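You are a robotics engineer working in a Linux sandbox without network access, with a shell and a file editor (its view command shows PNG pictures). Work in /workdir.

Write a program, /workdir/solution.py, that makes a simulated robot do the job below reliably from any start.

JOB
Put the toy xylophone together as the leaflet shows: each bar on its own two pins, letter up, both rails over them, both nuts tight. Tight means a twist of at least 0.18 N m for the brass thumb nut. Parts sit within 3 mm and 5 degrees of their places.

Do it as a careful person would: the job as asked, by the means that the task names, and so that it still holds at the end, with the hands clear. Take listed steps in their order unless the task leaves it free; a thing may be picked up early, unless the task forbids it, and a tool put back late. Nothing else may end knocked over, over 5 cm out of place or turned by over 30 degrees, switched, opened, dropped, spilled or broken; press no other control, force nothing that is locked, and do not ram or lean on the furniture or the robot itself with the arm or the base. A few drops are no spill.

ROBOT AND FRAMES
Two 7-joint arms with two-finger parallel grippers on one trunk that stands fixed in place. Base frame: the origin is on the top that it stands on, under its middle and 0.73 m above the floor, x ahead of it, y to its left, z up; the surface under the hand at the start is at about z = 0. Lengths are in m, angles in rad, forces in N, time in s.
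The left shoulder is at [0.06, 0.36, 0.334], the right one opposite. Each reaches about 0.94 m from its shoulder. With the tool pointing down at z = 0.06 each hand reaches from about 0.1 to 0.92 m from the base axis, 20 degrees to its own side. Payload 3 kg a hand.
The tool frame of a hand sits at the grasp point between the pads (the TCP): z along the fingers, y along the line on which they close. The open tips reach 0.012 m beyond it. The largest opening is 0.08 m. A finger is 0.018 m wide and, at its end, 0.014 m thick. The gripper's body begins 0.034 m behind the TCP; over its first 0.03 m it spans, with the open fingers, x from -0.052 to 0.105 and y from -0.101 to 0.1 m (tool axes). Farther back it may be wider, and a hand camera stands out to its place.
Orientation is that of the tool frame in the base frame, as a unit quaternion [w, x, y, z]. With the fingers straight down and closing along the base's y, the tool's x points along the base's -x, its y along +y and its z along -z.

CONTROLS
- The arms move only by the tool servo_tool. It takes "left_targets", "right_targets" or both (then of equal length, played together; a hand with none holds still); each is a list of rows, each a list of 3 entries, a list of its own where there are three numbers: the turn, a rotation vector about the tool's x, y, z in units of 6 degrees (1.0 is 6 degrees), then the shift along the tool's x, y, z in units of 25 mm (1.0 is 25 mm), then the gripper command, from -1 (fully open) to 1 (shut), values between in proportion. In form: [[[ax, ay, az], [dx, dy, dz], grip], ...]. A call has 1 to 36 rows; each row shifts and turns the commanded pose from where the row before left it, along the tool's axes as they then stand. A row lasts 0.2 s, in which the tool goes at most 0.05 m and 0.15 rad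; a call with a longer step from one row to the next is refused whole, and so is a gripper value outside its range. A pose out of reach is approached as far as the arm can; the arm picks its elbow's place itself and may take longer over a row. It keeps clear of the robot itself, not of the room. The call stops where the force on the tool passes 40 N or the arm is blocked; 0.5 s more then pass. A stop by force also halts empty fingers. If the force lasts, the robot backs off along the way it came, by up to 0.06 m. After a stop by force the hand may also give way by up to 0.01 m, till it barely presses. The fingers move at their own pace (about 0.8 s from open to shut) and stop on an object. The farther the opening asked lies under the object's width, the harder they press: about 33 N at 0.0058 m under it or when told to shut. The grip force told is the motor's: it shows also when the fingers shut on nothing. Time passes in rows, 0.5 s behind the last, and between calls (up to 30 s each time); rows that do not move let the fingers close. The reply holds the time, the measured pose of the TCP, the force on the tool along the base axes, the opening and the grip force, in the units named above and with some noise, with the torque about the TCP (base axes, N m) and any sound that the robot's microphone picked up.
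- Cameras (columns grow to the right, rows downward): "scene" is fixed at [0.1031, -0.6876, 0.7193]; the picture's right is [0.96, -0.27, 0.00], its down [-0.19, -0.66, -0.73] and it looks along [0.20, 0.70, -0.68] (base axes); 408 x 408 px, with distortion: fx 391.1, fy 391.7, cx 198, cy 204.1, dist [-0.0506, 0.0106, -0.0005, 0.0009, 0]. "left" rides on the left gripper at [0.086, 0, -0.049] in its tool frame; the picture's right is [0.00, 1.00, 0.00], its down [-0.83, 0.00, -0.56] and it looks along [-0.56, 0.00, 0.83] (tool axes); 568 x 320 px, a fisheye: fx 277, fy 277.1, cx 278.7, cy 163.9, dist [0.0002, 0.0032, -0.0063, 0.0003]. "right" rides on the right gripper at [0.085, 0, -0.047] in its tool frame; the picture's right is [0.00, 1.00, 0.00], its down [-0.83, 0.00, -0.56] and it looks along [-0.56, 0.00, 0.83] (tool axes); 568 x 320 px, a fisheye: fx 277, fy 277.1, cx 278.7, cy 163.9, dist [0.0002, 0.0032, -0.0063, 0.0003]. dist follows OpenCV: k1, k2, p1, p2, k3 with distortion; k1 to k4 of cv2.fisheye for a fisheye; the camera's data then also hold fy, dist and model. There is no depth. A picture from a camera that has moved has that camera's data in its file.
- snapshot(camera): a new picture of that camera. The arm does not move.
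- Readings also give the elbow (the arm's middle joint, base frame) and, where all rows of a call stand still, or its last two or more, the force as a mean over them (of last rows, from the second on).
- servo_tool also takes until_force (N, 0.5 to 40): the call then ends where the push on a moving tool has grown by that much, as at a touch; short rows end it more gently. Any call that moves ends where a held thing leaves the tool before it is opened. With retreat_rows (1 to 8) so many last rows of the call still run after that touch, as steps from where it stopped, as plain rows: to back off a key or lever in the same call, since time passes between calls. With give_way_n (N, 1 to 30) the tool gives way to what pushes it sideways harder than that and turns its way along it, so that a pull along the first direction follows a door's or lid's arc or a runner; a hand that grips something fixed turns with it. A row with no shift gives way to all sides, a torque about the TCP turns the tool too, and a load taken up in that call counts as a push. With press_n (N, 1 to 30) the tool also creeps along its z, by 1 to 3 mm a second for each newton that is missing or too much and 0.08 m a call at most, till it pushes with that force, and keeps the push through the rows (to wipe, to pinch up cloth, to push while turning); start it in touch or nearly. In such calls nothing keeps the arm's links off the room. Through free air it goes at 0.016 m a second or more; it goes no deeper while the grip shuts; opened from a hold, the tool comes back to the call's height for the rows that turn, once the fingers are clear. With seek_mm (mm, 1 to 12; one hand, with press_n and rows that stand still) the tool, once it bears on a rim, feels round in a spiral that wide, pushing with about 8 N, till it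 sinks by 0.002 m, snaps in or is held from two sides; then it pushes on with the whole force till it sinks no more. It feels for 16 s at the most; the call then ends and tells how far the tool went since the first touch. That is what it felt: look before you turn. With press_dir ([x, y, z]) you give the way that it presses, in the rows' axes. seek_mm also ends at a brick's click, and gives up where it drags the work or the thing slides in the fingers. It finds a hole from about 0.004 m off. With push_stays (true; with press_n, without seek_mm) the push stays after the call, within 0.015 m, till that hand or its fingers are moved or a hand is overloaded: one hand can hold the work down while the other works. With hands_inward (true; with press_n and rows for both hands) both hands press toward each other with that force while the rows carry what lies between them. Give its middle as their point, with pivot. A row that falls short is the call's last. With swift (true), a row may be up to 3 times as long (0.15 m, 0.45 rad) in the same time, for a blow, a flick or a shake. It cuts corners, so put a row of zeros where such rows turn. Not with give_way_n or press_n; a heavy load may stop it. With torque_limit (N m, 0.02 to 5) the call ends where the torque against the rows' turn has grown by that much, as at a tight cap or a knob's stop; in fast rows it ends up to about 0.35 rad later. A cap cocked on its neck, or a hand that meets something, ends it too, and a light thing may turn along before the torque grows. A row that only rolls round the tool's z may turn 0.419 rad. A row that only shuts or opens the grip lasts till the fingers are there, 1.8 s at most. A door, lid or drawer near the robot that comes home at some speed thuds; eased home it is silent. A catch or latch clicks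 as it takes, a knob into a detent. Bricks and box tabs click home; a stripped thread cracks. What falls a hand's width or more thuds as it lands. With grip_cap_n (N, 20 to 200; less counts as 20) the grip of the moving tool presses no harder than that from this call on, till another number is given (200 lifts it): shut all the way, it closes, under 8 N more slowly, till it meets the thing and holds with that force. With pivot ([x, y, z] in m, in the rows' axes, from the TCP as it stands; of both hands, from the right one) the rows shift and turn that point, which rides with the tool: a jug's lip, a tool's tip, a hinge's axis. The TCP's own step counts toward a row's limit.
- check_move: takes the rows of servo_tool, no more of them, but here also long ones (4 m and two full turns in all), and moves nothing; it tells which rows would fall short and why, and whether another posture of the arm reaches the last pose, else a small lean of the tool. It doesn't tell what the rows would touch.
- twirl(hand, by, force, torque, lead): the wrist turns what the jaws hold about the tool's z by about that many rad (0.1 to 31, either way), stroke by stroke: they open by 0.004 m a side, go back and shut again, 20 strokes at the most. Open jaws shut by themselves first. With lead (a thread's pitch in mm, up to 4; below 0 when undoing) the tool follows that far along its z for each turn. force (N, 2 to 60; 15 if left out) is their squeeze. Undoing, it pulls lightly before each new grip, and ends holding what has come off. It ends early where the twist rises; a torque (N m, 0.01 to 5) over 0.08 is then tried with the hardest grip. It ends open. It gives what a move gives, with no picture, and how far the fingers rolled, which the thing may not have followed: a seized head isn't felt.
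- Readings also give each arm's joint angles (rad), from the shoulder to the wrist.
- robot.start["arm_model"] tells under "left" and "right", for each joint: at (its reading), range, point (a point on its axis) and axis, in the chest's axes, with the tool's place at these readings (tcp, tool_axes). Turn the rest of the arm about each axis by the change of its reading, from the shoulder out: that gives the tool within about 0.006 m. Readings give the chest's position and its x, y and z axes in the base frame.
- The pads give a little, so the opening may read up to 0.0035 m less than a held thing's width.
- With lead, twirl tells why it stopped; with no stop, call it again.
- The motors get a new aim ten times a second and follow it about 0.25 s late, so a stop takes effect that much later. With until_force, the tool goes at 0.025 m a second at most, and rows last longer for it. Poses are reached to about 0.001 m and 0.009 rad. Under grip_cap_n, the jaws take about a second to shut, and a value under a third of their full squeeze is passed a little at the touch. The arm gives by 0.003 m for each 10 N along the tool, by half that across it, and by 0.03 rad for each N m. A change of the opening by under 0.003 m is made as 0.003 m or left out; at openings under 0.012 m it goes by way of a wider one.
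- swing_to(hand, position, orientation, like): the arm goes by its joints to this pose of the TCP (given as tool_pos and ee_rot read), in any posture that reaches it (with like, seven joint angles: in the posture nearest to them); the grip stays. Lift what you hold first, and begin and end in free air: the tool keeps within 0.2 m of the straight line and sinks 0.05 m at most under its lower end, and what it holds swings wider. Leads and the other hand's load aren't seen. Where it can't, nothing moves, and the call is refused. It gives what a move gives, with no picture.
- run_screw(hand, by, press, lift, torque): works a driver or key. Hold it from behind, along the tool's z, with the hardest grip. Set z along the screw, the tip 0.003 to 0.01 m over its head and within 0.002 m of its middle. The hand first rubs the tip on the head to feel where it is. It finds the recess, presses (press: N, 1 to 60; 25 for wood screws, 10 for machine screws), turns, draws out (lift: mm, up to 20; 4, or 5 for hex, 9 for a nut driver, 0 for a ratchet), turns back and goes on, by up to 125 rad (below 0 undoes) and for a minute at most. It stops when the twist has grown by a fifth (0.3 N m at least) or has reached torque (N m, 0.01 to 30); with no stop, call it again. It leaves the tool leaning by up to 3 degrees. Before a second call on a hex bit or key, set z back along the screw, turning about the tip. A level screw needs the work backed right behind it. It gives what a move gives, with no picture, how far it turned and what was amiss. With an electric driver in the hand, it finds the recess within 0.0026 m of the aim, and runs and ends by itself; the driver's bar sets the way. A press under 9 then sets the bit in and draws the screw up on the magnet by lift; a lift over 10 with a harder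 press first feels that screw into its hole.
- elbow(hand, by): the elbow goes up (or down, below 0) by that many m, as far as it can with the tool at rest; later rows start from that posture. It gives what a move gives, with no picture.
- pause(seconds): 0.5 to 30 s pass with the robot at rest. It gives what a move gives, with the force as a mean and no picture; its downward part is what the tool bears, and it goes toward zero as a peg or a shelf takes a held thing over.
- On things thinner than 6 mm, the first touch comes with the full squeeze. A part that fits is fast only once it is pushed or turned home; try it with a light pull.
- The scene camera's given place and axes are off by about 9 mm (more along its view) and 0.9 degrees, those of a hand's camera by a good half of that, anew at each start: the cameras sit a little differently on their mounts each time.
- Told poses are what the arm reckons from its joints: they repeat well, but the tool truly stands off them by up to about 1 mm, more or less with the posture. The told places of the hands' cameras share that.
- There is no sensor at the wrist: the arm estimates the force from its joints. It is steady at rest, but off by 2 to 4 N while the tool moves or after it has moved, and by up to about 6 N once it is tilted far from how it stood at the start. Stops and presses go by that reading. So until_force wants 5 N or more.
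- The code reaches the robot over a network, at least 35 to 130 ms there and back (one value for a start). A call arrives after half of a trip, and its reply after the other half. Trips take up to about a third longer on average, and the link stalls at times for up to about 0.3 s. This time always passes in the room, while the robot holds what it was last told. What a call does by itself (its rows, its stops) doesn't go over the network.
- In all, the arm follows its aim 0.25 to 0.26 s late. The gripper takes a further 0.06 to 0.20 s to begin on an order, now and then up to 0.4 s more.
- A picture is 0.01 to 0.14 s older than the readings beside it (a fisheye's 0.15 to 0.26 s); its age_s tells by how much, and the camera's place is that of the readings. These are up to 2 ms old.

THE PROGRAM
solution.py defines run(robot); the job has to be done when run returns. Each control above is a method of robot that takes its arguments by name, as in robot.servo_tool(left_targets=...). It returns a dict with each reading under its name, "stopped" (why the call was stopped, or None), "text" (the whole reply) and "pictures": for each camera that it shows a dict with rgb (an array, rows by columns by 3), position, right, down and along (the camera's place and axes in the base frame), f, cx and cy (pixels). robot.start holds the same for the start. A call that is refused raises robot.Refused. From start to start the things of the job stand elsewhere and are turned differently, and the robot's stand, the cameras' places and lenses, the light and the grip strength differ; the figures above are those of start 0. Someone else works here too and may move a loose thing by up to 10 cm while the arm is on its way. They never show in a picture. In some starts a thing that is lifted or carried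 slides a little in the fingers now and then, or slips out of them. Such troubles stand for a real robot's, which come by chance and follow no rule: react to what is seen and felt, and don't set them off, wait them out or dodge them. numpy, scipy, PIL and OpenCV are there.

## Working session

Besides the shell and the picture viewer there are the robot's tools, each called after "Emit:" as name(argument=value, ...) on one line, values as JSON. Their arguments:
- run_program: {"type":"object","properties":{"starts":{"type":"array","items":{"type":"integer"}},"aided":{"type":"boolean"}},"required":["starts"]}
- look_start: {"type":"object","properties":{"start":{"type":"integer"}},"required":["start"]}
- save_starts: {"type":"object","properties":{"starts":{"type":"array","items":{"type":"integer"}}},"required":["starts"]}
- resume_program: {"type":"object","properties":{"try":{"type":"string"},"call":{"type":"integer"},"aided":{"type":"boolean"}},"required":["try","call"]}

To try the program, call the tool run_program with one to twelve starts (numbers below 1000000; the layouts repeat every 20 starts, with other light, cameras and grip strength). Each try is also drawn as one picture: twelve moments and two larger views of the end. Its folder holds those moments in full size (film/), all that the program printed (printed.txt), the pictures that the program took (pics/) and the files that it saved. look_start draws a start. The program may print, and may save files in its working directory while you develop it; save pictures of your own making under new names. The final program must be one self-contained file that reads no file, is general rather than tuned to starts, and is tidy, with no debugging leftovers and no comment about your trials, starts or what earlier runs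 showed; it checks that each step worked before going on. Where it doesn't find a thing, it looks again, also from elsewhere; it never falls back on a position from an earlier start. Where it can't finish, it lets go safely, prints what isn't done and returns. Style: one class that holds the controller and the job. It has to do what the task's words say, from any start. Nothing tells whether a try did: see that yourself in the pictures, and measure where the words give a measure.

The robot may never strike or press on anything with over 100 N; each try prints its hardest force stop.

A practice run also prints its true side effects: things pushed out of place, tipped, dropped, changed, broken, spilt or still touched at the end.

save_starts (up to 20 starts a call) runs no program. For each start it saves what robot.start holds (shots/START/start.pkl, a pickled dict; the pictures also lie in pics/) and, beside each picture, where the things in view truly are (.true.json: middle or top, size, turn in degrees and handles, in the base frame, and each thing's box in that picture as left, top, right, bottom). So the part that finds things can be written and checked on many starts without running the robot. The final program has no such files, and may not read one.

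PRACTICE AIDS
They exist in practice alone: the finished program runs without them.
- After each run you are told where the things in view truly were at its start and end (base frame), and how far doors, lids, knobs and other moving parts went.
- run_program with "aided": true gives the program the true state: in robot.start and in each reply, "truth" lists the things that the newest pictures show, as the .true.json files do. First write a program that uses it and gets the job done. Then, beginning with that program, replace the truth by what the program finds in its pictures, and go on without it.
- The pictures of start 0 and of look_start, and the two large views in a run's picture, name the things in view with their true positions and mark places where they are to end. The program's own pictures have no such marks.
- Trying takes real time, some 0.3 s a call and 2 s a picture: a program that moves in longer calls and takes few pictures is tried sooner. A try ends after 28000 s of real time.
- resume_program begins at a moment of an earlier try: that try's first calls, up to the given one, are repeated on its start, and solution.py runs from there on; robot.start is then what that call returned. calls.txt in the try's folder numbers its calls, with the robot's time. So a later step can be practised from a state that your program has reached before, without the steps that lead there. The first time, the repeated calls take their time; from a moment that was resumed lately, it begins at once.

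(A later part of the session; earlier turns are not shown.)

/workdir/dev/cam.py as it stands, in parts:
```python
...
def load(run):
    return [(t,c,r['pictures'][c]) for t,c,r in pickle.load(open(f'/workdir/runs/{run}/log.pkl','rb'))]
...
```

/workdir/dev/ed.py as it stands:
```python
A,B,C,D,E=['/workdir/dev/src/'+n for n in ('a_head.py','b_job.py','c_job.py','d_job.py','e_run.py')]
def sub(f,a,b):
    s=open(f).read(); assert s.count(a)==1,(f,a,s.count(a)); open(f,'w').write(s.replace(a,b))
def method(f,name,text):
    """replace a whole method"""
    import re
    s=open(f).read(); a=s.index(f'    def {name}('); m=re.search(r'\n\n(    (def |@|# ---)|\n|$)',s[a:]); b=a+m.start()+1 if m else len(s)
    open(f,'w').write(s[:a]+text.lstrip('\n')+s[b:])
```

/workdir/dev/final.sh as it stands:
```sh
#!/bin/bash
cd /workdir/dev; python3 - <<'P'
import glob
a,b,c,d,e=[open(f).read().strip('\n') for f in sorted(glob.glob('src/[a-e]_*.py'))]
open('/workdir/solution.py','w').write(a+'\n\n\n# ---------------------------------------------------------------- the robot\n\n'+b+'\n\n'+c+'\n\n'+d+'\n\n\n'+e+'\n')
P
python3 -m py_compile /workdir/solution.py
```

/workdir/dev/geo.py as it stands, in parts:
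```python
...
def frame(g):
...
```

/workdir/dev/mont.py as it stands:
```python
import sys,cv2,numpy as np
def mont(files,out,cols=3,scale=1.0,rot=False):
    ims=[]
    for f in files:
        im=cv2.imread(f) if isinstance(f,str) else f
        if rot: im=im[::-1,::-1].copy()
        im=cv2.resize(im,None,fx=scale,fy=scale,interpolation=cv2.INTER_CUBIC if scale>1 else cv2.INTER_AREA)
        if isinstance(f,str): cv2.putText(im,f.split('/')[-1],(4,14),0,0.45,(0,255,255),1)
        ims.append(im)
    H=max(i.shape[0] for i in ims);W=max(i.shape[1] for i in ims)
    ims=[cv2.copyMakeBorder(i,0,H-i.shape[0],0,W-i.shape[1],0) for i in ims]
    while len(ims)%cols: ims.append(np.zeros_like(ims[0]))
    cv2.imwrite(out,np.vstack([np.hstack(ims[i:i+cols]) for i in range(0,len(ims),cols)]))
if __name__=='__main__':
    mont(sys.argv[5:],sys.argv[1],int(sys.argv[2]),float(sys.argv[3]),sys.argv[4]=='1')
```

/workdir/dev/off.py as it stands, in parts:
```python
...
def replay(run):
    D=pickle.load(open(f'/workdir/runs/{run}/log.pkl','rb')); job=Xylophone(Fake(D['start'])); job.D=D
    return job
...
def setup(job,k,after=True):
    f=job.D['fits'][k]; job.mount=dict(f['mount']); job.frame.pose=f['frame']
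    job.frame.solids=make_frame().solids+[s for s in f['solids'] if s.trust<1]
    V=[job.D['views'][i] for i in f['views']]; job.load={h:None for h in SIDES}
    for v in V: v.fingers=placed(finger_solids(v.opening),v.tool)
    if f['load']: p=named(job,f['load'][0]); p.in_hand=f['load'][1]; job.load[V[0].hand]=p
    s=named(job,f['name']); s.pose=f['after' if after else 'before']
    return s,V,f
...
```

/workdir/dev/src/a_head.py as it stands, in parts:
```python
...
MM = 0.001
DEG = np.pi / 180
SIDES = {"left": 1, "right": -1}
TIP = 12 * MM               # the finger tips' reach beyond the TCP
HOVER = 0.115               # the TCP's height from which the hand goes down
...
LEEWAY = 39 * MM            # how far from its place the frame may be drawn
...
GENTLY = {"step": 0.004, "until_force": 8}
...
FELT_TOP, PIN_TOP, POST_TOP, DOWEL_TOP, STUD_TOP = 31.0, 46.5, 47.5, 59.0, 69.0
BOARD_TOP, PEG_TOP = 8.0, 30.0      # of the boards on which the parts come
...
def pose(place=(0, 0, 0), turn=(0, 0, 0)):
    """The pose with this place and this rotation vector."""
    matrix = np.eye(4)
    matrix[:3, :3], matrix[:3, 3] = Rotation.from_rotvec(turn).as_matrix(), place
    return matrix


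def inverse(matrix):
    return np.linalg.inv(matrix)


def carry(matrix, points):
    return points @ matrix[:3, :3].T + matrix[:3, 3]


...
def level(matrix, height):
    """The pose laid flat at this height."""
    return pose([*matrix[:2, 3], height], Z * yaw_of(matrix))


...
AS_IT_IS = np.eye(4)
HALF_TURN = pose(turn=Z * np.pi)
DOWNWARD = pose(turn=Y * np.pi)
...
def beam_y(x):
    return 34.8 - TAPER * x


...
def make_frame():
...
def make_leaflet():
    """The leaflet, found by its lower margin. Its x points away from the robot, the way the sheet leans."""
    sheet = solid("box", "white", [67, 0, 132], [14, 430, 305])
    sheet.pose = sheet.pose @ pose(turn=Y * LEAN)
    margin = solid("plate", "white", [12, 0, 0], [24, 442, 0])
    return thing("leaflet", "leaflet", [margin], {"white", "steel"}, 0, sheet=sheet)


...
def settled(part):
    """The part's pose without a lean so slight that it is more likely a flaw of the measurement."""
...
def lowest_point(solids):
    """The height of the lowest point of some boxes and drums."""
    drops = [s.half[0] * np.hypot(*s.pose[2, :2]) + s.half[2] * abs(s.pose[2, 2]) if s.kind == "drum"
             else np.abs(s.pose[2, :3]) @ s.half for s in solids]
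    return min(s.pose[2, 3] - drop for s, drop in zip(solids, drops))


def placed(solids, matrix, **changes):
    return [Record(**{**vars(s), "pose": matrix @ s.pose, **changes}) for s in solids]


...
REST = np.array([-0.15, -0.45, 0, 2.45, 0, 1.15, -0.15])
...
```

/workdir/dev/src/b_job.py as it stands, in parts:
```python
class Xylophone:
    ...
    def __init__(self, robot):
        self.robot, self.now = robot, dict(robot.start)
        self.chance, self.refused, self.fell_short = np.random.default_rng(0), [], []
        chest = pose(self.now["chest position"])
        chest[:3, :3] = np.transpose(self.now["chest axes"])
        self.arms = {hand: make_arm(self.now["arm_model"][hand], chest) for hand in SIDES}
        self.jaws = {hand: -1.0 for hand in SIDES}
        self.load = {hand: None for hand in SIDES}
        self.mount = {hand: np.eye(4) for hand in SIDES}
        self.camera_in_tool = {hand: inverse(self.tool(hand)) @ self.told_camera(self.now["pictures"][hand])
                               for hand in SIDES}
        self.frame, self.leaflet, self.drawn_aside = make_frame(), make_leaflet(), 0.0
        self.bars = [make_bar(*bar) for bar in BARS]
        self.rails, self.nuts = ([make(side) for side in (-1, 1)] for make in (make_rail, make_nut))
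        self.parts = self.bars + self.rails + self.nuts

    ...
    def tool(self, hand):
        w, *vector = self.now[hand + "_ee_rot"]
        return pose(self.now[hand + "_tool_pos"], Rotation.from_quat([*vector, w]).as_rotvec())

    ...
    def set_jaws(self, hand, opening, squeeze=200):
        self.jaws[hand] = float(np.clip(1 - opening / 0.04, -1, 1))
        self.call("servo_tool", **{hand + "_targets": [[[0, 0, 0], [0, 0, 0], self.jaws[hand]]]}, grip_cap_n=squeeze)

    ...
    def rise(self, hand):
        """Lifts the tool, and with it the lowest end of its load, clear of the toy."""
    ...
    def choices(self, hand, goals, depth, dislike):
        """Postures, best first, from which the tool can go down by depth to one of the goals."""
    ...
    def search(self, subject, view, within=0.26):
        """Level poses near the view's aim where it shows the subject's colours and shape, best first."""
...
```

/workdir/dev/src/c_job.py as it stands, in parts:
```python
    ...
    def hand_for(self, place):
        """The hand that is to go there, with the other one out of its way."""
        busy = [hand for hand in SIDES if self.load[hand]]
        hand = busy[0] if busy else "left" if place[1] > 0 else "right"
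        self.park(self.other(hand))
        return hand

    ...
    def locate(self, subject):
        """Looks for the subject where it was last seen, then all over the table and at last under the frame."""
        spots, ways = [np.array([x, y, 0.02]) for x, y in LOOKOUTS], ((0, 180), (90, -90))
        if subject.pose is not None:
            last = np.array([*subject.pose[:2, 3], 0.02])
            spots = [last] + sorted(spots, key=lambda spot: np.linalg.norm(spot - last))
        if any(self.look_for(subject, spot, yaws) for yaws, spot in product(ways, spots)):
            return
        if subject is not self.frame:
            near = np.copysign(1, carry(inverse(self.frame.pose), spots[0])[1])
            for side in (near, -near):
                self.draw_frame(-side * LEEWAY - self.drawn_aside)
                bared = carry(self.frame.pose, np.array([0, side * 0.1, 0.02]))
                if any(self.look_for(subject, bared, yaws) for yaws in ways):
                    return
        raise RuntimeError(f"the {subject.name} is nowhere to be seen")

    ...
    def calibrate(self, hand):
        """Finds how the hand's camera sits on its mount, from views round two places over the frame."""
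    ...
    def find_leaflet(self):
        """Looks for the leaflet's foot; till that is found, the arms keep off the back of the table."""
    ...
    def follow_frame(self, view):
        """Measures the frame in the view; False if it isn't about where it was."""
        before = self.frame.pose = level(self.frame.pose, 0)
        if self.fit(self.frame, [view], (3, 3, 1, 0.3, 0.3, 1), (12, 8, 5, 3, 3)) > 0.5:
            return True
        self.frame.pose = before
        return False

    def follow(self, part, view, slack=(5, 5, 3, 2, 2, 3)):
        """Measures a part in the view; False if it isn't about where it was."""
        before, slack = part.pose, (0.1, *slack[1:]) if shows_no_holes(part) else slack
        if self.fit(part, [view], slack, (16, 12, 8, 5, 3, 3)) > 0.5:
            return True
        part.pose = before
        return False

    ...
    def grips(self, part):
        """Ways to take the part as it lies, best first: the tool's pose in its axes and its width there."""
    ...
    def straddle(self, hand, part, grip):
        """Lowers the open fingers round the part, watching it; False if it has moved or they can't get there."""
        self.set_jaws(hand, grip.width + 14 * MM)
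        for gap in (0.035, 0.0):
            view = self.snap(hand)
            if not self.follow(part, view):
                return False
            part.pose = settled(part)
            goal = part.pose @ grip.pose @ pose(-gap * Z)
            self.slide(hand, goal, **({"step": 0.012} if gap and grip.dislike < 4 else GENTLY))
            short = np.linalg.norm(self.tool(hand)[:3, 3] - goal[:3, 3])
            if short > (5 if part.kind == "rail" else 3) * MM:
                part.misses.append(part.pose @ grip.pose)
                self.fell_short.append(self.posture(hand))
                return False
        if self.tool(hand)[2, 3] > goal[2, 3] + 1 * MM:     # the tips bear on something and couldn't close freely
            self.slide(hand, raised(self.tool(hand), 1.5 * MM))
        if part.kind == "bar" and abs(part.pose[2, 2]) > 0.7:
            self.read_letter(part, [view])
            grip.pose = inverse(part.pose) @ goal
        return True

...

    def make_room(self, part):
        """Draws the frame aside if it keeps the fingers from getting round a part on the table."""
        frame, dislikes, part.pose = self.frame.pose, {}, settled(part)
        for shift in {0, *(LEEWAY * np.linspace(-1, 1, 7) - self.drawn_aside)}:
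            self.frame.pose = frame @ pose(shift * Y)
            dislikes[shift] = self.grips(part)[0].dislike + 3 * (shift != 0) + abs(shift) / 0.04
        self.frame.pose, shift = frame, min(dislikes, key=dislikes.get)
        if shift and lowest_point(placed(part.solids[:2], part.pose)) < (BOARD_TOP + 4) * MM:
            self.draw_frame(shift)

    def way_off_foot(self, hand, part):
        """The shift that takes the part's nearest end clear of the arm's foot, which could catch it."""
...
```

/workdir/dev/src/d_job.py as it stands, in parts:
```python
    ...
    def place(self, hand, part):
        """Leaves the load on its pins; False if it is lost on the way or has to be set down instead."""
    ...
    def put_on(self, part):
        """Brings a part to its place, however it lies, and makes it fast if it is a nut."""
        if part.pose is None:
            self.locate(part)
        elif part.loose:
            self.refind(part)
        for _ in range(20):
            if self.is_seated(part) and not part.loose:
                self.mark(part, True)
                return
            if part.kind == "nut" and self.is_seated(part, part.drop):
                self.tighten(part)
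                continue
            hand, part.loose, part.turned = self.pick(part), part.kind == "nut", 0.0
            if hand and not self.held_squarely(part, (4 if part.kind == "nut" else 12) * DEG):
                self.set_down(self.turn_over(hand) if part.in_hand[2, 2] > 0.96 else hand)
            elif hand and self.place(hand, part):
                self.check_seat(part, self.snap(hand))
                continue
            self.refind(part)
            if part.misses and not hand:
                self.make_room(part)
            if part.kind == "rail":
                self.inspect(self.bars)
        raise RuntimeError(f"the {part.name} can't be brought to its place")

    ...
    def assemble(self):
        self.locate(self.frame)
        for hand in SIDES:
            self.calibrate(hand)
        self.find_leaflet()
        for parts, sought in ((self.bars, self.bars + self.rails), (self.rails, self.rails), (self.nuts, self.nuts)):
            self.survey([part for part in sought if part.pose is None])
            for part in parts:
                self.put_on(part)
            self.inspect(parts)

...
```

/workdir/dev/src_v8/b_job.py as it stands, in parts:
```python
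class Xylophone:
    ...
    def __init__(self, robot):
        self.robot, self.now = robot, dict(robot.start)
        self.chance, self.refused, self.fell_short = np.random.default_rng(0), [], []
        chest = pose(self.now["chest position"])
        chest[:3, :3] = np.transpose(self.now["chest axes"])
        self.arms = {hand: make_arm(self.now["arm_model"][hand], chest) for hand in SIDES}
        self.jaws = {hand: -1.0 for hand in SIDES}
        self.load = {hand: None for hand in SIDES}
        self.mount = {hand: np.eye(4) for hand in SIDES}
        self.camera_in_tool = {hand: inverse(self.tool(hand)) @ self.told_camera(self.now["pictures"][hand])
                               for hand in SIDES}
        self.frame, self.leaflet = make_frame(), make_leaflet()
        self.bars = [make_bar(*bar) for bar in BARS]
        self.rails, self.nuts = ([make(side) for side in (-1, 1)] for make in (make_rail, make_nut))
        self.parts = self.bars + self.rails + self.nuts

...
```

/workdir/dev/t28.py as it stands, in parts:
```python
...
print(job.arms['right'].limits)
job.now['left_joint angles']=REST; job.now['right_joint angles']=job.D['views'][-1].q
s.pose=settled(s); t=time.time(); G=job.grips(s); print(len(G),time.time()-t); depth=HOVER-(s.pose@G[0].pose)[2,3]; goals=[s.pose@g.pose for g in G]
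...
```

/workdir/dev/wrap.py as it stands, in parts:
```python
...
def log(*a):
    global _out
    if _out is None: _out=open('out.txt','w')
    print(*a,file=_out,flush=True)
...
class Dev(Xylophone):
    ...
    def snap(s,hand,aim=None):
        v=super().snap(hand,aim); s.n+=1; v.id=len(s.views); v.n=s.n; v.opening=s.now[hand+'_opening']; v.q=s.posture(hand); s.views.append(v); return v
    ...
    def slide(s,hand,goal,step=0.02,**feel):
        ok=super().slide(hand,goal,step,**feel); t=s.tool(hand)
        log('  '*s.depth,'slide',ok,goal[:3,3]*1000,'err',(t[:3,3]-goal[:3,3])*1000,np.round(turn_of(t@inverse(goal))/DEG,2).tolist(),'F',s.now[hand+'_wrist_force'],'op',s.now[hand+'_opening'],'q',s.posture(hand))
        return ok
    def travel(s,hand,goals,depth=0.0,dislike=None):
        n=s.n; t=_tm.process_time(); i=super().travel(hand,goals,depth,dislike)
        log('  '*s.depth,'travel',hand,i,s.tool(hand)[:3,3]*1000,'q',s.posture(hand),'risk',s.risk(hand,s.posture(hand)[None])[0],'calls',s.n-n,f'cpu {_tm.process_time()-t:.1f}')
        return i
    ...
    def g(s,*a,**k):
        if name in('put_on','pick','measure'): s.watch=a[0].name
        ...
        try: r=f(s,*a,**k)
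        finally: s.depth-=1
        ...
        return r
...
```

Emit:
resume_program(try="036_start101", call=513, aided=true)

```text
start 101: the program ran to its end; ended at 2257 s after 894 calls; force stops 0; side effects: none; picture: runs/044_start101/film.png
truly, at the start (base frame, m): xylophone frame middle [0.264, 0.009, 0.035], turned -88.0 degrees; blue tone bar middle [0.242, 0.225, 0.021], turned -90.0 degrees; red tone bar middle [0.242, 0.275, 0.021], turned -90.0 degrees; pink tone bar middle [0.242, 0.325, 0.021], turned -90.0 degrees; yellow tone bar middle [0.242, 0.375, 0.021], turned -90.0 degrees; keeper rail middle [0.3, 0.425, 0.021], turned 0.0 degrees; green tone bar middle [0.229, -0.195, 0.021], turned -89.0 degrees; purple tone bar middle [0.23, -0.245, 0.021], turned -89.0 degrees; orange tone bar middle [0.231, -0.295, 0.021], turned -89.0 degrees; teal tone bar middle [0.232, -0.345, 0.021], turned -89.0 degrees; keeper rail middle [0.291, -0.393, 0.021], turned 1.0 degrees; brass thumb nut middle [0.405, 0.32, 0.017], turned 151.0 degrees; brass thumb nut middle [0.348, -0.301, 0.017], turned 15.0 degrees; xylophone leaflet middle [0.573, -0.001, 0.133], turned -91.0 degrees; pale parts board middle [0.284, -0.294, 0.01], turned -89.0 degrees; dark parts board middle [0.295, 0.325, 0.01], turned -90.0 degrees
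truly, at the end (base frame, m): xylophone frame middle [0.223, 0.007, 0.035], turned -89.0 degrees; blue tone bar middle [0.224, -0.046, 0.036], turned -89.0 degrees; red tone bar middle [0.221, 0.126, 0.036], turned -90.0 degrees; pink tone bar middle [0.226, -0.113, 0.036], turned -89.0 degrees; yellow tone bar middle [0.221, 0.06, 0.036], turned -90.0 degrees; keeper rail middle [0.189, 0.005, 0.052], turned 94.0 degrees; green tone bar middle [0.223, 0.027, 0.036], turned -89.0 degrees; purple tone bar middle [0.225, -0.079, 0.036], turned -89.0 degrees; orange tone bar middle [0.222, 0.093, 0.036], turned -90.0 degrees; teal tone bar middle [0.223, -0.014, 0.036], turned -89.0 degrees; keeper rail middle [0.258, 0.008, 0.053], turned -92.0 degrees; brass thumb nut middle [0.188, 0.006, 0.066], turned -127.0 degrees; pale parts board middle [0.284, -0.294, 0.01], turned -89.0 degrees; buggy wing middle [0.4, 0.6, 0.043], turned -90.0 degrees; dark parts board middle [0.295, 0.325, 0.01], turned -90.0 degrees; xylophone leaflet middle [0.573, -0.001, 0.133], turned -91.0 degrees
hidden [('xylop', [0.263, 0.008, 0.035], 0), ('brass', [0.321, 0.05, 0.009], 0), ('brass', [0.348, -0.301, 0.017], 0)] 815.5 0.0
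on [('xylop', [0.223, 0.006, 0.035], 0), ('brass', [0.188, 0.006, 0.066], 0), ('brass', [0.348, -0.301, 0.017], 0)] 1615.3 -0.039
hidden [('xylop', [0.223, 0.007, 0.035], 0), ('brass', [0.188, 0.006, 0.066], 0), ('brass', [0.169, -0.026, 0.009], 0)] 1712.4 -0.039
ne 1438, in put_on
    raise RuntimeError(f"the {part.name} can't be brought to its place")
RuntimeError: the thumb nut can't be brought to its place

done: ['red', 'orange', 'yellow', 'green', 'teal', 'blue', 'purple', 'pink', 'keeper', 'keeper', 'thumb'] t 2257.3 calls 894 pics 197 cpu 303 ['frame 40mm -1deg']
```

```bash
cd /workdir/dev; uptime; nproc; awk '/>put_on/{n++} n>=2' ../runs/044_start101/out.txt | grep -v "travel\|TRUTH" | grep -v "fit#.* 0\.[0-5]" | cut -c1-150 | head -90
```

```text
 18:25:31 up 16:52,  0 users,  load average: 0.00, 0.06, 0.07
2
>put_on thumb nut t=1712.4 n=584
  >measure thumb nut t=1712.4 n=584
     fit#317 v114 thumb nut 0.89 [169.5 -26.1   8.8] r[-0.5  0.7  0. ] d [ 6.5 -1.4 -4.5] r[-0.5  0.7  0. ] 
     fit#318 v114 thumb nut 0.75 [168.8 -26.2  14.3] r[ -0.2 170.1   4.5] d [-5.9 -1.5  4. ] r[-3.1 -9.8 -0.1] 
     fit#329 v114 thumb nut 0.60 [168.2 -24.3   9.8] r[ 19.7  34.2 -57.7] d [ 5.7  4.8 -0.5] r[-0.1 -3.3  0. ] 
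  <measure True
  >pick thumb nut t=1728.7 n=594
    >reach_for thumb nut t=1728.7 n=594
  <pick None
  >measure thumb nut t=1736.8 n=598
     fit#345 v118 thumb nut 0.87 [169.4 -26.    9.1] r[-0.3  0.6  0. ] d [ 6.7 -2.  -3.3] r[-0.3  0.6  0. ] 
     fit#346 v118 thumb nut 0.79 [168.7 -26.2  14.5] r[ -0.2 169.9   4.2] d [-6.  -2.1  2.9] r[ -2.8 -10.   -0.2] 
     fit#358 v118 thumb nut 0.61 [167.5 -24.5   9.1] r[ 10.6  34.2 -29.6] d [7.2 2.  0.9] r[ 1.4 -5.6 -0. ] 
     fit#361 v118 thumb nut 0.63 [166.9 -28.7  12.9] r[-45.5  91.7  38.8] d [ 2.1 -5.9  0.6] r[7.  9.5 0.8] 
  <measure True
  >pick thumb nut t=1756.5 n=609
    >reach_for thumb nut t=1756.5 n=609
  <pick None
  >measure thumb nut t=1763.6 n=613
     fit#374 v122 thumb nut 0.77 [168.7 -26.2  14.3] r[ -0.3 170.    4.3] d [-6.1 -1.7  3.2] r[-2.9 -9.9 -0.2] 
     fit#389 v122 thumb nut 0.67 [166.8 -28.7  12.8] r[-43.6  90.5  38.3] d [ 2.2 -5.8  0.9] r[8.4 7.8 0.7] 
  <measure True
  >pick thumb nut t=1783.0 n=624
    >reach_for thumb nut t=1783.0 n=624
  <pick None
  >measure thumb nut t=1790.0 n=628
     fit#401 v126 thumb nut 0.90 [169.4 -26.    8.9] r[-0.4  0.8  0. ] d [ 6.6 -1.7 -4.1] r[-0.4  0.8  0. ] 
     fit#402 v126 thumb nut 0.78 [168.7 -26.2  14.5] r[ -0.3 170.    4.2] d [-5.9 -2.   3.5] r[-2.9 -9.9 -0.2] 
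     fit#417 v126 thumb nut 0.66 [166.6 -28.7  13.2] r[-40.7  89.9  36.4] d [ 2.2 -5.5  0.6] r[11.3  6.4  0.7] 
  <measure True
  >pick thumb nut t=1809.3 n=639
    >reach_for thumb nut t=1809.3 n=639
  <pick None
  >measure thumb nut t=1816.2 n=643
     fit#429 v130 thumb nut 0.90 [169.5 -26.1   8.8] r[-0.3  1.   0. ] d [ 6.8 -1.9 -3.6] r[-0.3  1.   0. ] 
     fit#430 v130 thumb nut 0.75 [168.8 -26.3  14.4] r[ -0.1 169.8   4.3] d [-6.1 -2.1  3. ] r[ -2.9 -10.1  -0.1] 
     fit#440 v130 thumb nut 0.60 [168.4 -24.3  10.7] r[ 30.5  42.3 -81.9] d [ 2.8  5.7 -0.5] r[-7.8  5.9 -0.4] 
     fit#442 v130 thumb nut 0.62 [167.6 -24.7   8.7] r[ 10.2  33.8 -29.5] d [7.4 2.  0.8] r[ 1.1 -6.1 -0. ] 
     fit#445 v130 thumb nut 0.65 [167.1 -28.6  12.4] r[-43.4  88.9  39.1] d [ 2.5 -6.   0.8] r[7.8 6.2 0.6] 
     fit#446 v130 thumb nut 0.63 [168.3 -29.   13.1] r[-66.5  78.3  58.7] d [ 1.8 -5.6 -2.3] r[ 9.9  6.4 -0. ] 
  <measure True
  >pick thumb nut t=1835.6 n=654
    >reach_for thumb nut t=1835.6 n=654
  <pick None
  >measure thumb nut t=1842.4 n=658
     fit#457 v134 thumb nut 0.86 [169.4 -26.2   9.1] r[-0.7  0.8  0. ] d [ 6.8 -1.9 -3.4] r[-0.7  0.8  0. ] 
     fit#458 v134 thumb nut 0.75 [168.7 -26.4  14.7] r[ -0.3 170.2   3.2] d [-6.1 -2.1  2.8] r[-2.2 -9.8 -0.2] 
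     fit#473 v134 thumb nut 0.67 [167.  -29.   12.9] r[-45.5  91.   39.5] d [ 2.1 -6.1  0.6] r[6.5 8.8 0.9] 
  <measure True
  >pick thumb nut t=1861.7 n=669
    >reach_for thumb nut t=1861.7 n=669
  <pick None
  >measure thumb nut t=1868.4 n=673
     fit#486 v138 thumb nut 0.78 [168.7 -26.1  14. ] r[ -0.3 170.1   4.2] d [-6.3 -1.6  3.5] r[-2.9 -9.9 -0.2] 
     fit#496 v138 thumb nut 0.60 [168.3 -24.2  10.5] r[ 28.   42.4 -81.4] d [ 2.7  5.9 -1.2] r[-9.6  4.5 -0.2] 
     fit#501 v138 thumb nut 0.65 [166.7 -28.5  12.6] r[-41.3  90.6  36.2] d [ 2.4 -5.7  1.1] r[11.1  7.2  0.6] 
  <measure True
  >pick thumb nut t=1887.7 n=684
    >reach_for thumb nut t=1887.7 n=684
  <pick None
  >measure thumb nut t=1894.3 n=688
     fit#514 v142 thumb nut 0.78 [168.8 -26.3  14.7] r[ -0.2 169.7   4.3] d [-6.  -2.1  3. ] r[ -2.9 -10.3  -0.2] 
     fit#526 v142 thumb nut 0.61 [167.6 -24.5   9.1] r[ 10.3  32.5 -29.7] d [7.3 2.1 0.8] r[ 1.6 -7.3 -0.1] 
     fit#529 v142 thumb nut 0.61 [167.1 -28.7  13. ] r[-45.1  91.6  38.8] d [ 2.2 -6.   0.7] r[7.2 9.3 0.9] 
  <measure True
  >pick thumb nut t=1913.6 n=699
    >reach_for thumb nut t=1913.6 n=699
  <pick None
  >measure thumb nut t=1920.3 n=703
     fit#541 v146 thumb nut 0.87 [169.5 -25.9   8.7] r[-0.5  1.   0. ] d [ 6.6 -1.7 -3.9] r[-0.5  1.   0. ] 
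     fit#542 v146 thumb nut 0.78 [168.9 -26.1  14.1] r[ -0.3 170.    4.2] d [-6.  -1.8  3.4] r[ -2.8 -10.   -0.2] 
     fit#557 v146 thumb nut 0.66 [167.1 -28.6  12.6] r[-46.1  92.3  39. ] d [ 2.5 -5.8  0.8] r[ 6.6 10.2  1. ] 
  <measure True
  >pick thumb nut t=1939.6 n=714
    >reach_for thumb nut t=1939.6 n=714
  <pick None
  >measure thumb nut t=1946.4 n=718
     fit#569 v150 thumb nut 0.91 [169.4 -26.1   9.1] r[-0.6  0.8  0. ] d [ 6.8 -1.8 -3.7] r[-0.6  0.8  0. ] 
     fit#570 v150 thumb nut 0.78 [168.7 -26.3  14.6] r[ -0.2 169.9   4.1] d [-6.1 -2.   3.1] r[ -2.8 -10.1  -0.1] 
     fit#582 v150 thumb nut 0.62 [167.5 -24.7   9.1] r[ 10.7  32.6 -29.8] d [7.3 2.1 0.7] r[ 1.9 -7.2 -0. ] 
     fit#584 v150 thumb nut 0.61 [166.2 -27.7  13.3] r[-21.6  93.1  19.6] d [ 1.9 -4.7  3.8] r[4.  4.9 0. ] 
     fit#585 v150 thumb nut 0.66 [166.9 -28.7  12.6] r[-44.3  90.2  39. ] d [ 2.6 -5.9  0.8] r[7.4 7.8 0.7] 
  <measure True
  >pick thumb nut t=1965.8 n=729
    >reach_for thumb nut t=1965.8 n=729
  <pick None
  >measure thumb nut t=1972.9 n=733
     fit#598 v154 thumb nut 0.78 [168.7 -26.   13.8] r[ -0.3 169.7   4.3] d [-5.9 -1.8  3.5] r[ -2.9 -10.3  -0.2] 
     fit#608 v154 thumb nut 0.60 [168.3 -24.1  10.4] r[ 28.8  41.7 -81.8] d [ 2.8  5.6 -0.9] r[-8.6  4.5 -0.2] 
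     fit#610 v154 thumb nut 0.63 [167.5 -24.3   7.9] r[  9.4  33.3 -29.4] d [ 7.6  2.2 -0. ] r[ 0.6 -6.8 -0.1] 
```

```bash
cd /workdir/dev; awk '/>put_on/{n++} n>=2' ../runs/044_start101/out.txt | grep -A8 ">reach_for" | head -24 | cut -c1-170; awk '/>put_on/{n++} n==1' ../runs/044_start101/out.txt | grep "^ *[<>]" | awk '{print $1,$(NF-1)}' | tr '\n' ' ' | cut -c1-1500
cat > t33.py <<'P'
from off import *
job=replay('044_start101'); s,V,f=setup(job,317); job.leaflet.pose=job.D['leaflet']
nut=s; nut.pose=settled(nut); print(job.frame.pose[:3,3])
job.now['left_joint angles']=list(REST); job.now['right_joint angles']=list(REST)
G=job.grips(nut); print([round(float(g.dislike),1) for g in G])
goals=[nut.pose@g.pose for g in G]
for hand in SIDES:
    for i in range(0,len(goals),3):
        c=job.choices(hand,[goals[i]],HOVER-goals[0][2,3],[0]); print(hand,i,goals[i][:3,2].round(2),goals[i][:3,0].round(2),len(c), c and round(c[0].cost,1))
P
python3 t33.py
```

```text
    >reach_for thumb nut t=1728.7 n=594
       travel right 0 [169.3 -26.  115.5] q [-0.6  1.1  1.5  2.8 -1.4  1.1 -2.6] risk [0.6] calls 1 cpu 0.5
      TRUTH [('frame', [0.223, 0.007, 0.035], 0, -89.0), ('nut', [0.188, 0.006, 0.066], 0, -127.0), ('nut', [0.169, -0.026, 0.009], 0, 136.0)]
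     fit#343 v117 thumb nut 0.00 [169.5 -26.1   8.8] r[0. 0. 0.] d [0. 0. 0.] r[0. 0. 0.] 
  <pick None
  >measure thumb nut t=1736.8 n=598
     travel right 8 [169.5 -24.6 125.5] q [-0.6  1.1  1.6  2.8 -1.4  1.1  0.1] risk [0.6] calls 2 cpu 0.5
      TRUTH [('frame', [0.223, 0.007, 0.035], 0, -89.0), ('nut', [0.188, 0.006, 0.066], 0, -127.0), ('nut', [0.169, -0.026, 0.009], 0, 136.0)]
     travel right 8 [170.7 -25.5 125. ] q [-0.6  1.   1.6  2.8 -1.3  1.1  1.7] risk [0.6] calls 1 cpu 0.5
--
    >reach_for thumb nut t=1756.5 n=609
       travel right 0 [169.6 -26.1 115.1] q [-0.6  1.1  1.5  2.8 -1.4  1.1 -2.6] risk [0.6] calls 1 cpu 0.4
      TRUTH [('frame', [0.223, 0.007, 0.035], 0, -89.0), ('nut', [0.188, 0.006, 0.066], 0, -127.0), ('nut', [0.169, -0.026, 0.009], 0, 136.0)]
     fit#371 v121 thumb nut 0.00 [169.5 -26.    9. ] r[0. 0. 0.] d [0. 0. 0.] r[0. 0. 0.] 
  <pick None
  >measure thumb nut t=1763.6 n=613
     travel right 8 [169.5 -24.9 125.6] q [-0.6  1.1  1.6  2.8 -1.4  1.1  0.1] risk [0.6] calls 2 cpu 0.4
      TRUTH [('frame', [0.223, 0.007, 0.035], 0, -89.0), ('nut', [0.188, 0.006, 0.066], 0, -127.0), ('nut', [0.169, -0.026, 0.009], 0, 136.0)]
     travel right 8 [170.9 -25.3 125.4] q [-0.6  1.   1.6  2.8 -1.3  1.1  1.7] risk [0.7] calls 1 cpu 0.4
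--
    >reach_for thumb nut t=1783.0 n=624
       travel right 0 [169.2 -25.5 115. ] q [-0.6  1.1  1.5  2.7 -1.4  1.1 -2.6] risk [0.6] calls 1 cpu 0.4
      TRUTH [('frame', [0.223, 0.007, 0.035], 0, -89.0), ('nut', [0.188, 0.006, 0.066], 0, -127.0), ('nut', [0.169, -0.026, 0.009], 0, 136.0)]
     fit#399 v125 thumb nut 0.00 [169.5 -26.    8.6] r[0. 0. 0.] d [0. 0. 0.] r[0. 0. 0.] 
>put_on t=815.5 >measure t=815.5 <measure <measure >locate t=826.9 >measure t=832.0 <measure <measure >measure t=849.3 <measure <measure >measure t=899.9 <measure <measure >measure t=930.6 <measure <measure >measure t=960.4 <measure <measure >measure t=993.9 <measure <measure >measure t=1017.3 <measure <measure >measure t=1058.1 <measure <measure >measure t=1092.8 <measure <measure >measure t=1120.6 <measure <measure >measure t=1158.6 <measure <measure >measure t=1185.8 <measure <measure >measure t=1212.1 <measure <measure >measure t=1237.7 <measure <measure >draw_frame t=1265.5 <draw_frame <draw_frame >measure t=1296.3 <measure <measure <locate <locate >pick t=1312.3 >reach_for t=1312.3 <pick <pick >place t=1331.3 >line_up t=1331.3 >locate t=1337.7 <locate <locate <line_up <line_up >line_up t=1343.3 >locate t=1355.0 <locate <locate <line_up <line_up >line_up t=1360.4 >locate t=1372.0 <locate <locate <line_up <line_up >line_up t=1377.5 >locate t=1388.9 <locate <locate <line_up <line_up >set_down t=1394.6 >lower t=1405.9 <lower <lower <set_down <set_down <place <place >measure t=1418.5 <measure <measure >pick t=1438.7 >reach_for t=1438.7 <pick <pick >place t=1455.6 >line_up t=1455.6 <place <place >check_seat t=1471.0 <check_seat <check_seat >tighten t=1471.0 >check_seat t=1613.9 <check_seat <check_seat <tighten <tighten <put_on <put_on >measure t=1615.3 <measure <measure >pick t=1647.6 >reach_for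 t=1647.6 <pick <pick >lower t=1675.6 <lower <lower 
[ 0.22  0.01 -0.  ]
[27.3, 27.3, 28.0, 28.0, 33.6, 34.1, 34.3, 37.2, 37.2, 38.2, 38.6, 39.9, 39.9, 39.9, 39.9, 43.0, 46.1, 46.1, 46.2, 46.2, 46.2, 50.6, 50.6, 51.4]
left 0 [ 0.  0. -1.] [0. 1. 0.] 217 0.9
left 3 [ 0.  0. -1.] [0.71 0.71 0.  ] 217 0.9
left 6 [ 0.    0.42 -0.91] [0.   0.91 0.42] 198 0.7
left 9 [ 0.42  0.   -0.91] [-0.91  0.   -0.42] 32 2.2
left 12 [-0.  0. -1.] [-0.71  0.71  0.  ] 232 0.9
left 15 [-0.3   0.3  -0.91] [-0.64  0.64  0.42] 210 0.6
left 18 [-0.3  -0.3  -0.91] [ 0.64  0.64 -0.42] 247 1.2
left 21 [-0.42  0.   -0.91] [ 0.91  0.   -0.42] 210 0.8
right 0 [ 0.  0. -1.] [0. 1. 0.] 167 1.6
right 3 [ 0.  0. -1.] [0.71 0.71 0.  ] 146 1.5
right 6 [ 0.    0.42 -0.91] [0.   0.91 0.42] 151 1.6
right 9 [ 0.42  0.   -0.91] [-0.91  0.   -0.42] 57 2.8
right 12 [-0.  0. -1.] [-0.71  0.71  0.  ] 219 1.8
right 15 [-0.3   0.3  -0.91] [-0.64  0.64  0.42] 228 1.4
right 18 [-0.3  -0.3  -0.91] [ 0.64  0.64 -0.42] 173 0.8
right 21 [-0.42  0.   -0.91] [ 0.91  0.   -0.42] 242 1.0
```

```bash
cd /workdir/dev; awk '/>place left thumb nut t=1331.3|>place right thumb nut t=1331.3/{f=1} f{print; if(++n>34) exit}' ../runs/044_start101/out.txt | cut -c1-190
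```

```text
  >place left thumb nut t=1331.3 n=341
    >line_up left thumb nut t=1331.3 n=341
       travel left 1 [187.8   6.8 115.1] q [-0.5  1.1  1.5  2.7 -1.4  1.1 -1.5] risk [0.5] calls 1 cpu 1.2
      TRUTH [('frame', [0.223, 0.007, 0.035], 0, -89.0), ('nut', [0.187, 0.007, 0.101], 0, 77.0), ('nut', [0.348, -0.301, 0.017], 0, 15.0)]
       fit#197 v81 thumb nut 0.89 [188.    6.3 101.5] r[ -0.2  -0.4 -29.1] d [ 0.1 -0.1 -0.3] r[ 0.  -0.4  0. ] 
       fit#198 v81 frame 0.50 [222.8   7.4  -0.2] r[  0.   -0.  -89.1] d [-0.2 -0.2 -0.2] r[0. 0. 0.] 
       slide True [188.    7.2 106.3] err [-0.  -0.1 -0.2] [0.2, -0.29, 0.0] F [0.5, 1.5, 0.1] op 0.0247 q [-0.5  1.1  1.5  2.7 -1.4  1.1 -1.5]
      TRUTH [('frame', [0.223, 0.007, 0.035], 0, -89.0), ('nut', [0.187, 0.007, 0.093], 1, 77.0), ('nut', [0.348, -0.301, 0.017], 0, 15.0)]
       fit#199 v82 thumb nut 0.91 [187.7   6.9  92.7] r[  0.3  -0.1 -29. ] d [-0.3 -0.1  0.1] r[ 0.  0. -0.] 
       fit#200 v82 frame 0.47 [222.8   7.2   0.1] r[  0.   -0.  -89.1] d [ 0.2 -0.   0.1] r[ 0.  0. -0.] 
      >locate frame t=1337.7 n=347
         slide True [188.    7.2 115. ] err [-0.1  0.   0. ] [-0.0, -0.0, 0.0] F [0.2, 2.6, -2.2] op 0.0247 q [-0.5  1.1  1.5  2.7 -1.4  1.1 -1.5]
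         travel left 8 [212.5   8.2 264.2] q [-0.6  1.   2.1  2.7 -1.2  1.5 -1. ] risk [0.1] calls 3 cpu 0.6
      TRUTH [('frame', [0.223, 0.007, 0.035], 0, -89.0), ('nut', [0.217, 0.008, 0.251], 20, 105.0), ('nut', [0.348, -0.301, 0.017], 0, 15.0)]
         fit#201 v83 frame 0.66 [223.2   7.3  -0.4] r[ -0.5   0.2 -89. ] d [ 0.2  0.7 -0.4] r[-0.4 -0.2  1. ] 
      <locate None
    <line_up None
    >line_up left thumb nut t=1343.3 n=352
       travel left 1 [188.7   6.4 115.1] q [-0.5  1.2  1.5  2.7 -1.4  1.2 -1.5] risk [0.5] calls 2 cpu 1.4
      TRUTH [('frame', [0.223, 0.007, 0.035], 0, -89.0), ('nut', [0.188, 0.007, 0.101], 1, 77.0), ('nut', [0.348, -0.301, 0.017], 0, 15.0)]
       fit#209 v84 thumb nut 0.90 [188.7   6.2 101.8] r[ -0.    0.2 -29. ] d [0.3 0.1 0.1] r[ 0.  -0.1 -0. ] 
       fit#210 v84 frame 0.51 [223.    7.1   0.2] r[  0.  -0. -89.] d [ 0.1 -0.2  0.2] r[ 0.  0. -0.] 
       slide True [188.2   6.9 106.4] err [ 0.   0.4 -0.6] [0.09, -0.3, 0.08] F [2.1, 3.2, -0.3] op 0.0247 q [-0.5  1.2  1.5  2.7 -1.4  1.2 -1.5]
      TRUTH [('frame', [0.223, 0.007, 0.035], 0, -89.0), ('nut', [0.187, 0.008, 0.092], 1, 77.0), ('nut', [0.348, -0.301, 0.017], 0, 15.0)]
       fit#211 v85 thumb nut 0.91 [188.    7.   92.8] r[  0.2  -0.4 -29. ] d [-0.3 -0.1  0.2] r[ 0.  -0.1 -0. ] 
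       fit#212 v85 frame 0.48 [222.9   7.2   0.1] r[  0.   -0.  -89.1] d [-0.  -0.1  0.1] r[ 0.  0. -0.] 
      >locate frame t=1355.0 n=359
         slide True [188.2   7.3 115. ] err [-0.1  0.3  0.6] [0.0, -0.0, 0.14] F [2.3, 2.2, -1.0] op 0.0247 q [-0.5  1.2  1.5  2.7 -1.4  1.2 -1.5]
         travel left 8 [213.2   7.5 263.7] q [-0.6  1.1  2.   2.7 -1.2  1.5 -1. ] risk [0.1] calls 3 cpu 0.5
      TRUTH [('frame', [0.223, 0.007, 0.035], 0, -89.0), ('nut', [0.217, 0.007, 0.251], 20, 105.0), ('nut', [0.348, -0.301, 0.017], 0, 15.0)]
         fit#213 v86 frame 0.66 [223.2   7.6  -0.6] r[ -0.5   0.2 -88.9] d [-0.1  0.7 -0.6] r[-0.4 -0.2  1. ] 
      <locate None
    <line_up None
    >line_up left thumb nut t=1360.4 n=364
       travel left 1 [189.    7.3 115. ] q [-0.5  1.2  1.5  2.7 -1.4  1.2 -1.5] risk [0.5] calls 2 cpu 1.5
```

```bash
cd /workdir/dev; python3 - <<'P'
import glob,re,numpy as np
for run in sorted(glob.glob('/workdir/runs/03[2346]_*/out.txt')):
    S=[];bad=[]
    for l in open(run):
        m=re.search(r'fit#\d+ v\d+ frame (\d\.\d+) .* d \[(.*?)\]',l)
        if m and 'mount' not in l: S.append(float(m.group(1)))
    S=np.array(S); print(run.split('/')[-2],len(S),np.sort(S)[:6],np.median(S))
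import pickle,sys
sys.path.insert(0,'/workdir')
D=pickle.load(open('/workdir/runs/044_start101/log.pkl','rb'))
print([ (i,sum(s.stuff=='white' and s.trust<1 for s in D['fits'][i]['solids'])) for i in (198,200,317)])
P
```

```text
032_start0 65 [0.69 0.69 0.69 0.7  0.7  0.7 ] 0.83
032_start1 79 [0.69 0.72 0.72 0.76 0.76 0.76] 0.87
032_start12 65 [0.71 0.75 0.76 0.76 0.76 0.76] 0.84
032_start8 72 [0.07 0.09 0.63 0.73 0.74 0.76] 0.855
033_start20 68 [0.72 0.72 0.73 0.74 0.76 0.77] 0.83
033_start21 66 [0.68 0.69 0.69 0.69 0.7  0.7 ] 0.835
033_start25 66 [0.59 0.7  0.71 0.74 0.75 0.78] 0.85
033_start26 65 [0.72 0.72 0.72 0.73 0.73 0.73] 0.84
033_start27 65 [0.72 0.73 0.74 0.74 0.74 0.74] 0.87
033_start28 65 [0.71 0.72 0.73 0.73 0.73 0.73] 0.84
033_start32 17 [0.75 0.79 0.8  0.82 0.83 0.83] 0.87
033_start35 65 [0.71 0.71 0.75 0.75 0.76 0.76] 0.85
034_start21 51 [0.69 0.69 0.71 0.71 0.72 0.72] 0.84
034_start32 51 [0.71 0.72 0.72 0.72 0.73 0.73] 0.83
034_start52 51 [0.7  0.71 0.71 0.72 0.72 0.72] 0.84
036_start101 60 [0.62 0.7  0.72 0.74 0.74 0.74] 0.85
036_start41 29 [0.76 0.77 0.78 0.8  0.82 0.84] 0.86
[(198, 1), (200, 1), (317, 2)]
```

```bash
cd /workdir/dev; python3 - <<'P'
from ed import *
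method(C,'draw_frame','''
    def way_aside(self, aside):
        """How far the frame has to go sideways to stand so much beside its first place."""
        return aside + carry(inverse(self.frame.pose), self.frame.home[:3, 3])[1]

    def draw_frame(self, shift):
        """Draws the frame sideways by the stud on that side, or by the nut on it."""
        frame = level(self.frame.pose, 0)
        stud = pose([0, np.copysign(beam_y(0), shift) * MM, (STUD_TOP - 9) * MM + TIP])
        grips, hand = [stud @ turn @ DOWNWARD for turn in (AS_IT_IS, HALF_TURN)], self.hand_for(frame[:3, 3])
        self.set_jaws(hand, 0.04)
        index = self.travel(hand, [frame @ grip for grip in grips], HOVER - stud[2, 3])
        if index is not None and self.follow_frame(self.snap(hand)):
            start = self.frame.pose @ grips[index]
            if self.slide(hand, start, **GENTLY):
                self.set_jaws(hand, 0, squeeze=20)
                self.slide(hand, pose(shift * frame[:3, 1]) @ start, step=0.004, until_force=15)
                self.set_jaws(hand, 0.04)
                self.frame.pose = self.tool(hand) @ inverse(grips[index])
        self.rise(hand)
        if not self.follow_frame(self.snap(hand)):
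            self.locate(self.frame)
''')
method(C,'make_room','''
    def make_room(self, part):
        """Draws the frame aside if it keeps the fingers from getting round a part on the table."""
        frame, dislikes, part.pose = self.frame.pose, {}, settled(part)
        for shift in [0, *self.way_aside(LEEWAY * np.linspace(-1, 1, 7))]:
            self.frame.pose = frame @ pose(shift * Y)
            dislikes[shift] = self.grips(part)[0].dislike + 3 * (shift != 0) + abs(shift) / 0.04
        self.frame.pose, shift = frame, min(dislikes, key=dislikes.get)
        if shift and lowest_point(placed(part.solids[:2], part.pose)) < (BOARD_TOP + 4) * MM:
            self.draw_frame(shift)
''')
sub(C,'self.draw_frame(-side * LEEWAY - self.drawn_aside)','self.draw_frame(self.way_aside(-side * LEEWAY))')
sub(B,'''        self.frame, self.leaflet, self.drawn_aside = make_frame(), make_leaflet(), 0.0
''','''        self.frame, self.leaflet = make_frame(), make_leaflet()
''')
sub(D,'''            if part.misses and not hand:
''','''            if not hand:
''')
sub(D,'''            self.calibrate(hand)
        self.find_leaflet()
''','''            self.calibrate(hand)
        self.frame.home = self.frame.pose
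        self.find_leaflet()
''')
sub(C,'''            if not self.follow(part, view):
                return False
            part.pose = settled(part)
''','''            if not self.follow(part, view):
                part.misses.append(part.pose @ grip.pose)
                return False
            part.pose = settled(part)
''')
P
cat > t33.py <<'P'
from off import *
for run,k in (('044_start101',317),('036_start41',143),('041_start41',None),('039_start41',None)):
    job=replay(run)
    if k is None:
        F=job.D['fits']; ks=[i for i,f in enumerate(F) if f['name']=='pink bar' and len(f['views'])==3 and f['views'][0]==6]; k=max(ks,key=lambda i:F[i]['support'])
    s,V,f=setup(job,k); job.leaflet.pose=job.D['leaflet']; job.frame.home=pose([0.264,0.009,0],Z*-88*DEG)
    def df(shift):
        job.frame.pose=job.frame.pose@pose(shift*Y); print('shift',round(shift*1000),job.frame.pose[:3,3]*1000,'dislike',job.grips(s)[0].dislike)
    job.draw_frame=df; t=time.time(); print(run,s.name,s.pose[:3,3]*1000,job.frame.pose[:3,3]*1000); job.make_room(s); print(time.time()-t)
P
python3 t33.py
```

```text
044_start101 thumb nut [169.48 -26.07   8.82] [222.69   7.18  -0.1 ]
shift 54 [277.02   8.24  -0.14] dislike 2.4492935982947065e-17
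1.3845291137695312
036_start41 pink bar [343.62  10.9   11.84] [264.53   9.8    0.54]
shift -40 [224.99   8.74   0.57] dislike 0.9312538336156835
1.5752265453338623
041_start41 pink bar [332.94  19.88   4.94] [264.53   9.8    0.54]
shift -27 [237.99   9.09   0.56] dislike 2.4891227038614976
2.8165628910064697
039_start41 pink bar [336.29  15.25   4.84] [264.53   9.8    0.54]
shift -40 [224.99   8.74   0.57] dislike 2.4593287672424275
2.7391233444213867
```

```bash
cd /workdir/runs; for d in 033_* 034_* 035_* 036_* 037_* 038_* 039_* 04*; do echo $d $(stat -c %y $d/calls.txt | cut -c12-19) $(wc -l < $d/calls.txt); done | tr '\n' ';'; echo; cd /workdir/dev; ./final.sh; python3 -m pyflakes ../solution.py 2>&1 | head; awk 'length>120' ../solution.py | wc -l; diff final_v8.py ../solution.py
```

```text
033_start20 00:00:00 835;033_start21 00:00:00 887;033_start25 00:00:00 826;033_start26 00:00:00 904;033_start27 00:00:00 789;033_start28 00:00:00 907;033_start32 00:00:00 260;033_start35 00:00:00 855;034_start21 00:00:00 453;034_start32 00:00:00 457;034_start52 00:00:00 453;035_start100 00:00:00 756;035_start101 00:00:00 899;035_start102 00:00:00 761;035_start103 00:00:00 769;035_start104 00:00:00 802;035_start105 00:00:00 817;035_start106 00:00:00 829;035_start107 00:00:00 790;035_start108 00:00:00 848;035_start109 00:00:00 736;036_start101 00:00:00 513;036_start41 00:00:00 743;037_start41 00:00:00 608;038_start41 00:00:00 401;039_start41 00:00:00 477;040_start41 00:00:00 540;041_start41 00:00:00 658;042_start41 00:00:00 510;043_start101 00:00:00 795;044_start101 00:00:00 1398;
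python3.13: No module named pyflakes
0
23a24
> LEEWAY = 39 * MM            # how far from its place the frame may be drawn
978a980,985
>     def look_for(self, subject, spot, yaws):
>         """Whether the subject is found, and measured, in a view from high over the spot."""
>         view = self.look(self.hand_for(spot), spot, 0.32, yaws)
>         support = self.spot(subject, view) if view else 0
>         return support > 0.55 if subject is self.frame else support > 0.2 and self.measure(subject)
> 
980,981c987,988
<         """Looks for the subject where it was last seen and then all over the table."""
<         spots = [np.array([x, y, 0.02]) for x, y in LOOKOUTS]
---
>         """Looks for the subject where it was last seen, then all over the table and at last under the frame."""
>         spots, ways = [np.array([x, y, 0.02]) for x, y in LOOKOUTS], ((0, 180), (90, -90))
985,989c992,1000
<         for yaws, spot in product(((0, 180), (90, -90)), spots):
<             view = self.look(self.hand_for(spot), spot, 0.32, yaws)
<             support = self.spot(subject, view) if view else 0
<             if support > 0.55 if subject is self.frame else support > 0.2 and self.measure(subject):
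<                 return
---
>         if any(self.look_for(subject, spot, yaws) for yaws, spot in product(ways, spots)):
>             return
>         if subject is not self.frame:
>             near = np.copysign(1, carry(inverse(self.frame.pose), spots[0])[1])
>             for side in (near, -near):
>                 self.draw_frame(self.way_aside(-side * LEEWAY))
>                 bared = carry(self.frame.pose, np.array([0, side * 0.1, 0.02]))
>                 if any(self.look_for(subject, bared, yaws) for yaws in ways):
>                     return
1118a1130
>                 part.misses.append(part.pose @ grip.pose)
1122c1134
<             self.slide(hand, goal, **({"step": 0.012} if gap else GENTLY))
---
>             self.slide(hand, goal, **({"step": 0.012} if gap and grip.dislike < 4 else GENTLY))
1131a1144
>             grip.pose = inverse(part.pose) @ goal
1133a1147,1178
>     def way_aside(self, aside):
>         """How far the frame has to go sideways to stand so much beside its first place."""
>         return aside + carry(inverse(self.frame.pose), self.frame.home[:3, 3])[1]
> 
>     def draw_frame(self, shift):
>         """Draws the frame sideways by the stud on that side, or by the nut on it."""
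>         frame = level(self.frame.pose, 0)
>         stud = pose([0, np.copysign(beam_y(0), shift) * MM, (STUD_TOP - 9) * MM + TIP])
>         grips, hand = [stud @ turn @ DOWNWARD for turn in (AS_IT_IS, HALF_TURN)], self.hand_for(frame[:3, 3])
>         self.set_jaws(hand, 0.04)
>         index = self.travel(hand, [frame @ grip for grip in grips], HOVER - stud[2, 3])
>         if index is not None and self.follow_frame(self.snap(hand)):
>             start = self.frame.pose @ grips[index]
>             if self.slide(hand, start, **GENTLY):
>                 self.set_jaws(hand, 0, squeeze=20)
>                 self.slide(hand, pose(shift * frame[:3, 1]) @ start, step=0.004, until_force=15)
>                 self.set_jaws(hand, 0.04)
>                 self.frame.pose = self.tool(hand) @ inverse(grips[index])
>         self.rise(hand)
>         if not self.follow_frame(self.snap(hand)):
>             self.locate(self.frame)
> 
>     def make_room(self, part):
>         """Draws the frame aside if it keeps the fingers from getting round a part on the table."""
>         frame, dislikes, part.pose = self.frame.pose, {}, settled(part)
>         for shift in [0, *self.way_aside(LEEWAY * np.linspace(-1, 1, 7))]:
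>             self.frame.pose = frame @ pose(shift * Y)
>             dislikes[shift] = self.grips(part)[0].dislike + 3 * (shift != 0) + abs(shift) / 0.04
>         self.frame.pose, shift = frame, min(dislikes, key=dislikes.get)
>         if shift and lowest_point(placed(part.solids[:2], part.pose)) < (BOARD_TOP + 4) * MM:
>             self.draw_frame(shift)
> 
1394a1440,1441
>             if not hand:
>                 self.make_room(part)
1417a1465
>         self.frame.home = self.frame.pose
```

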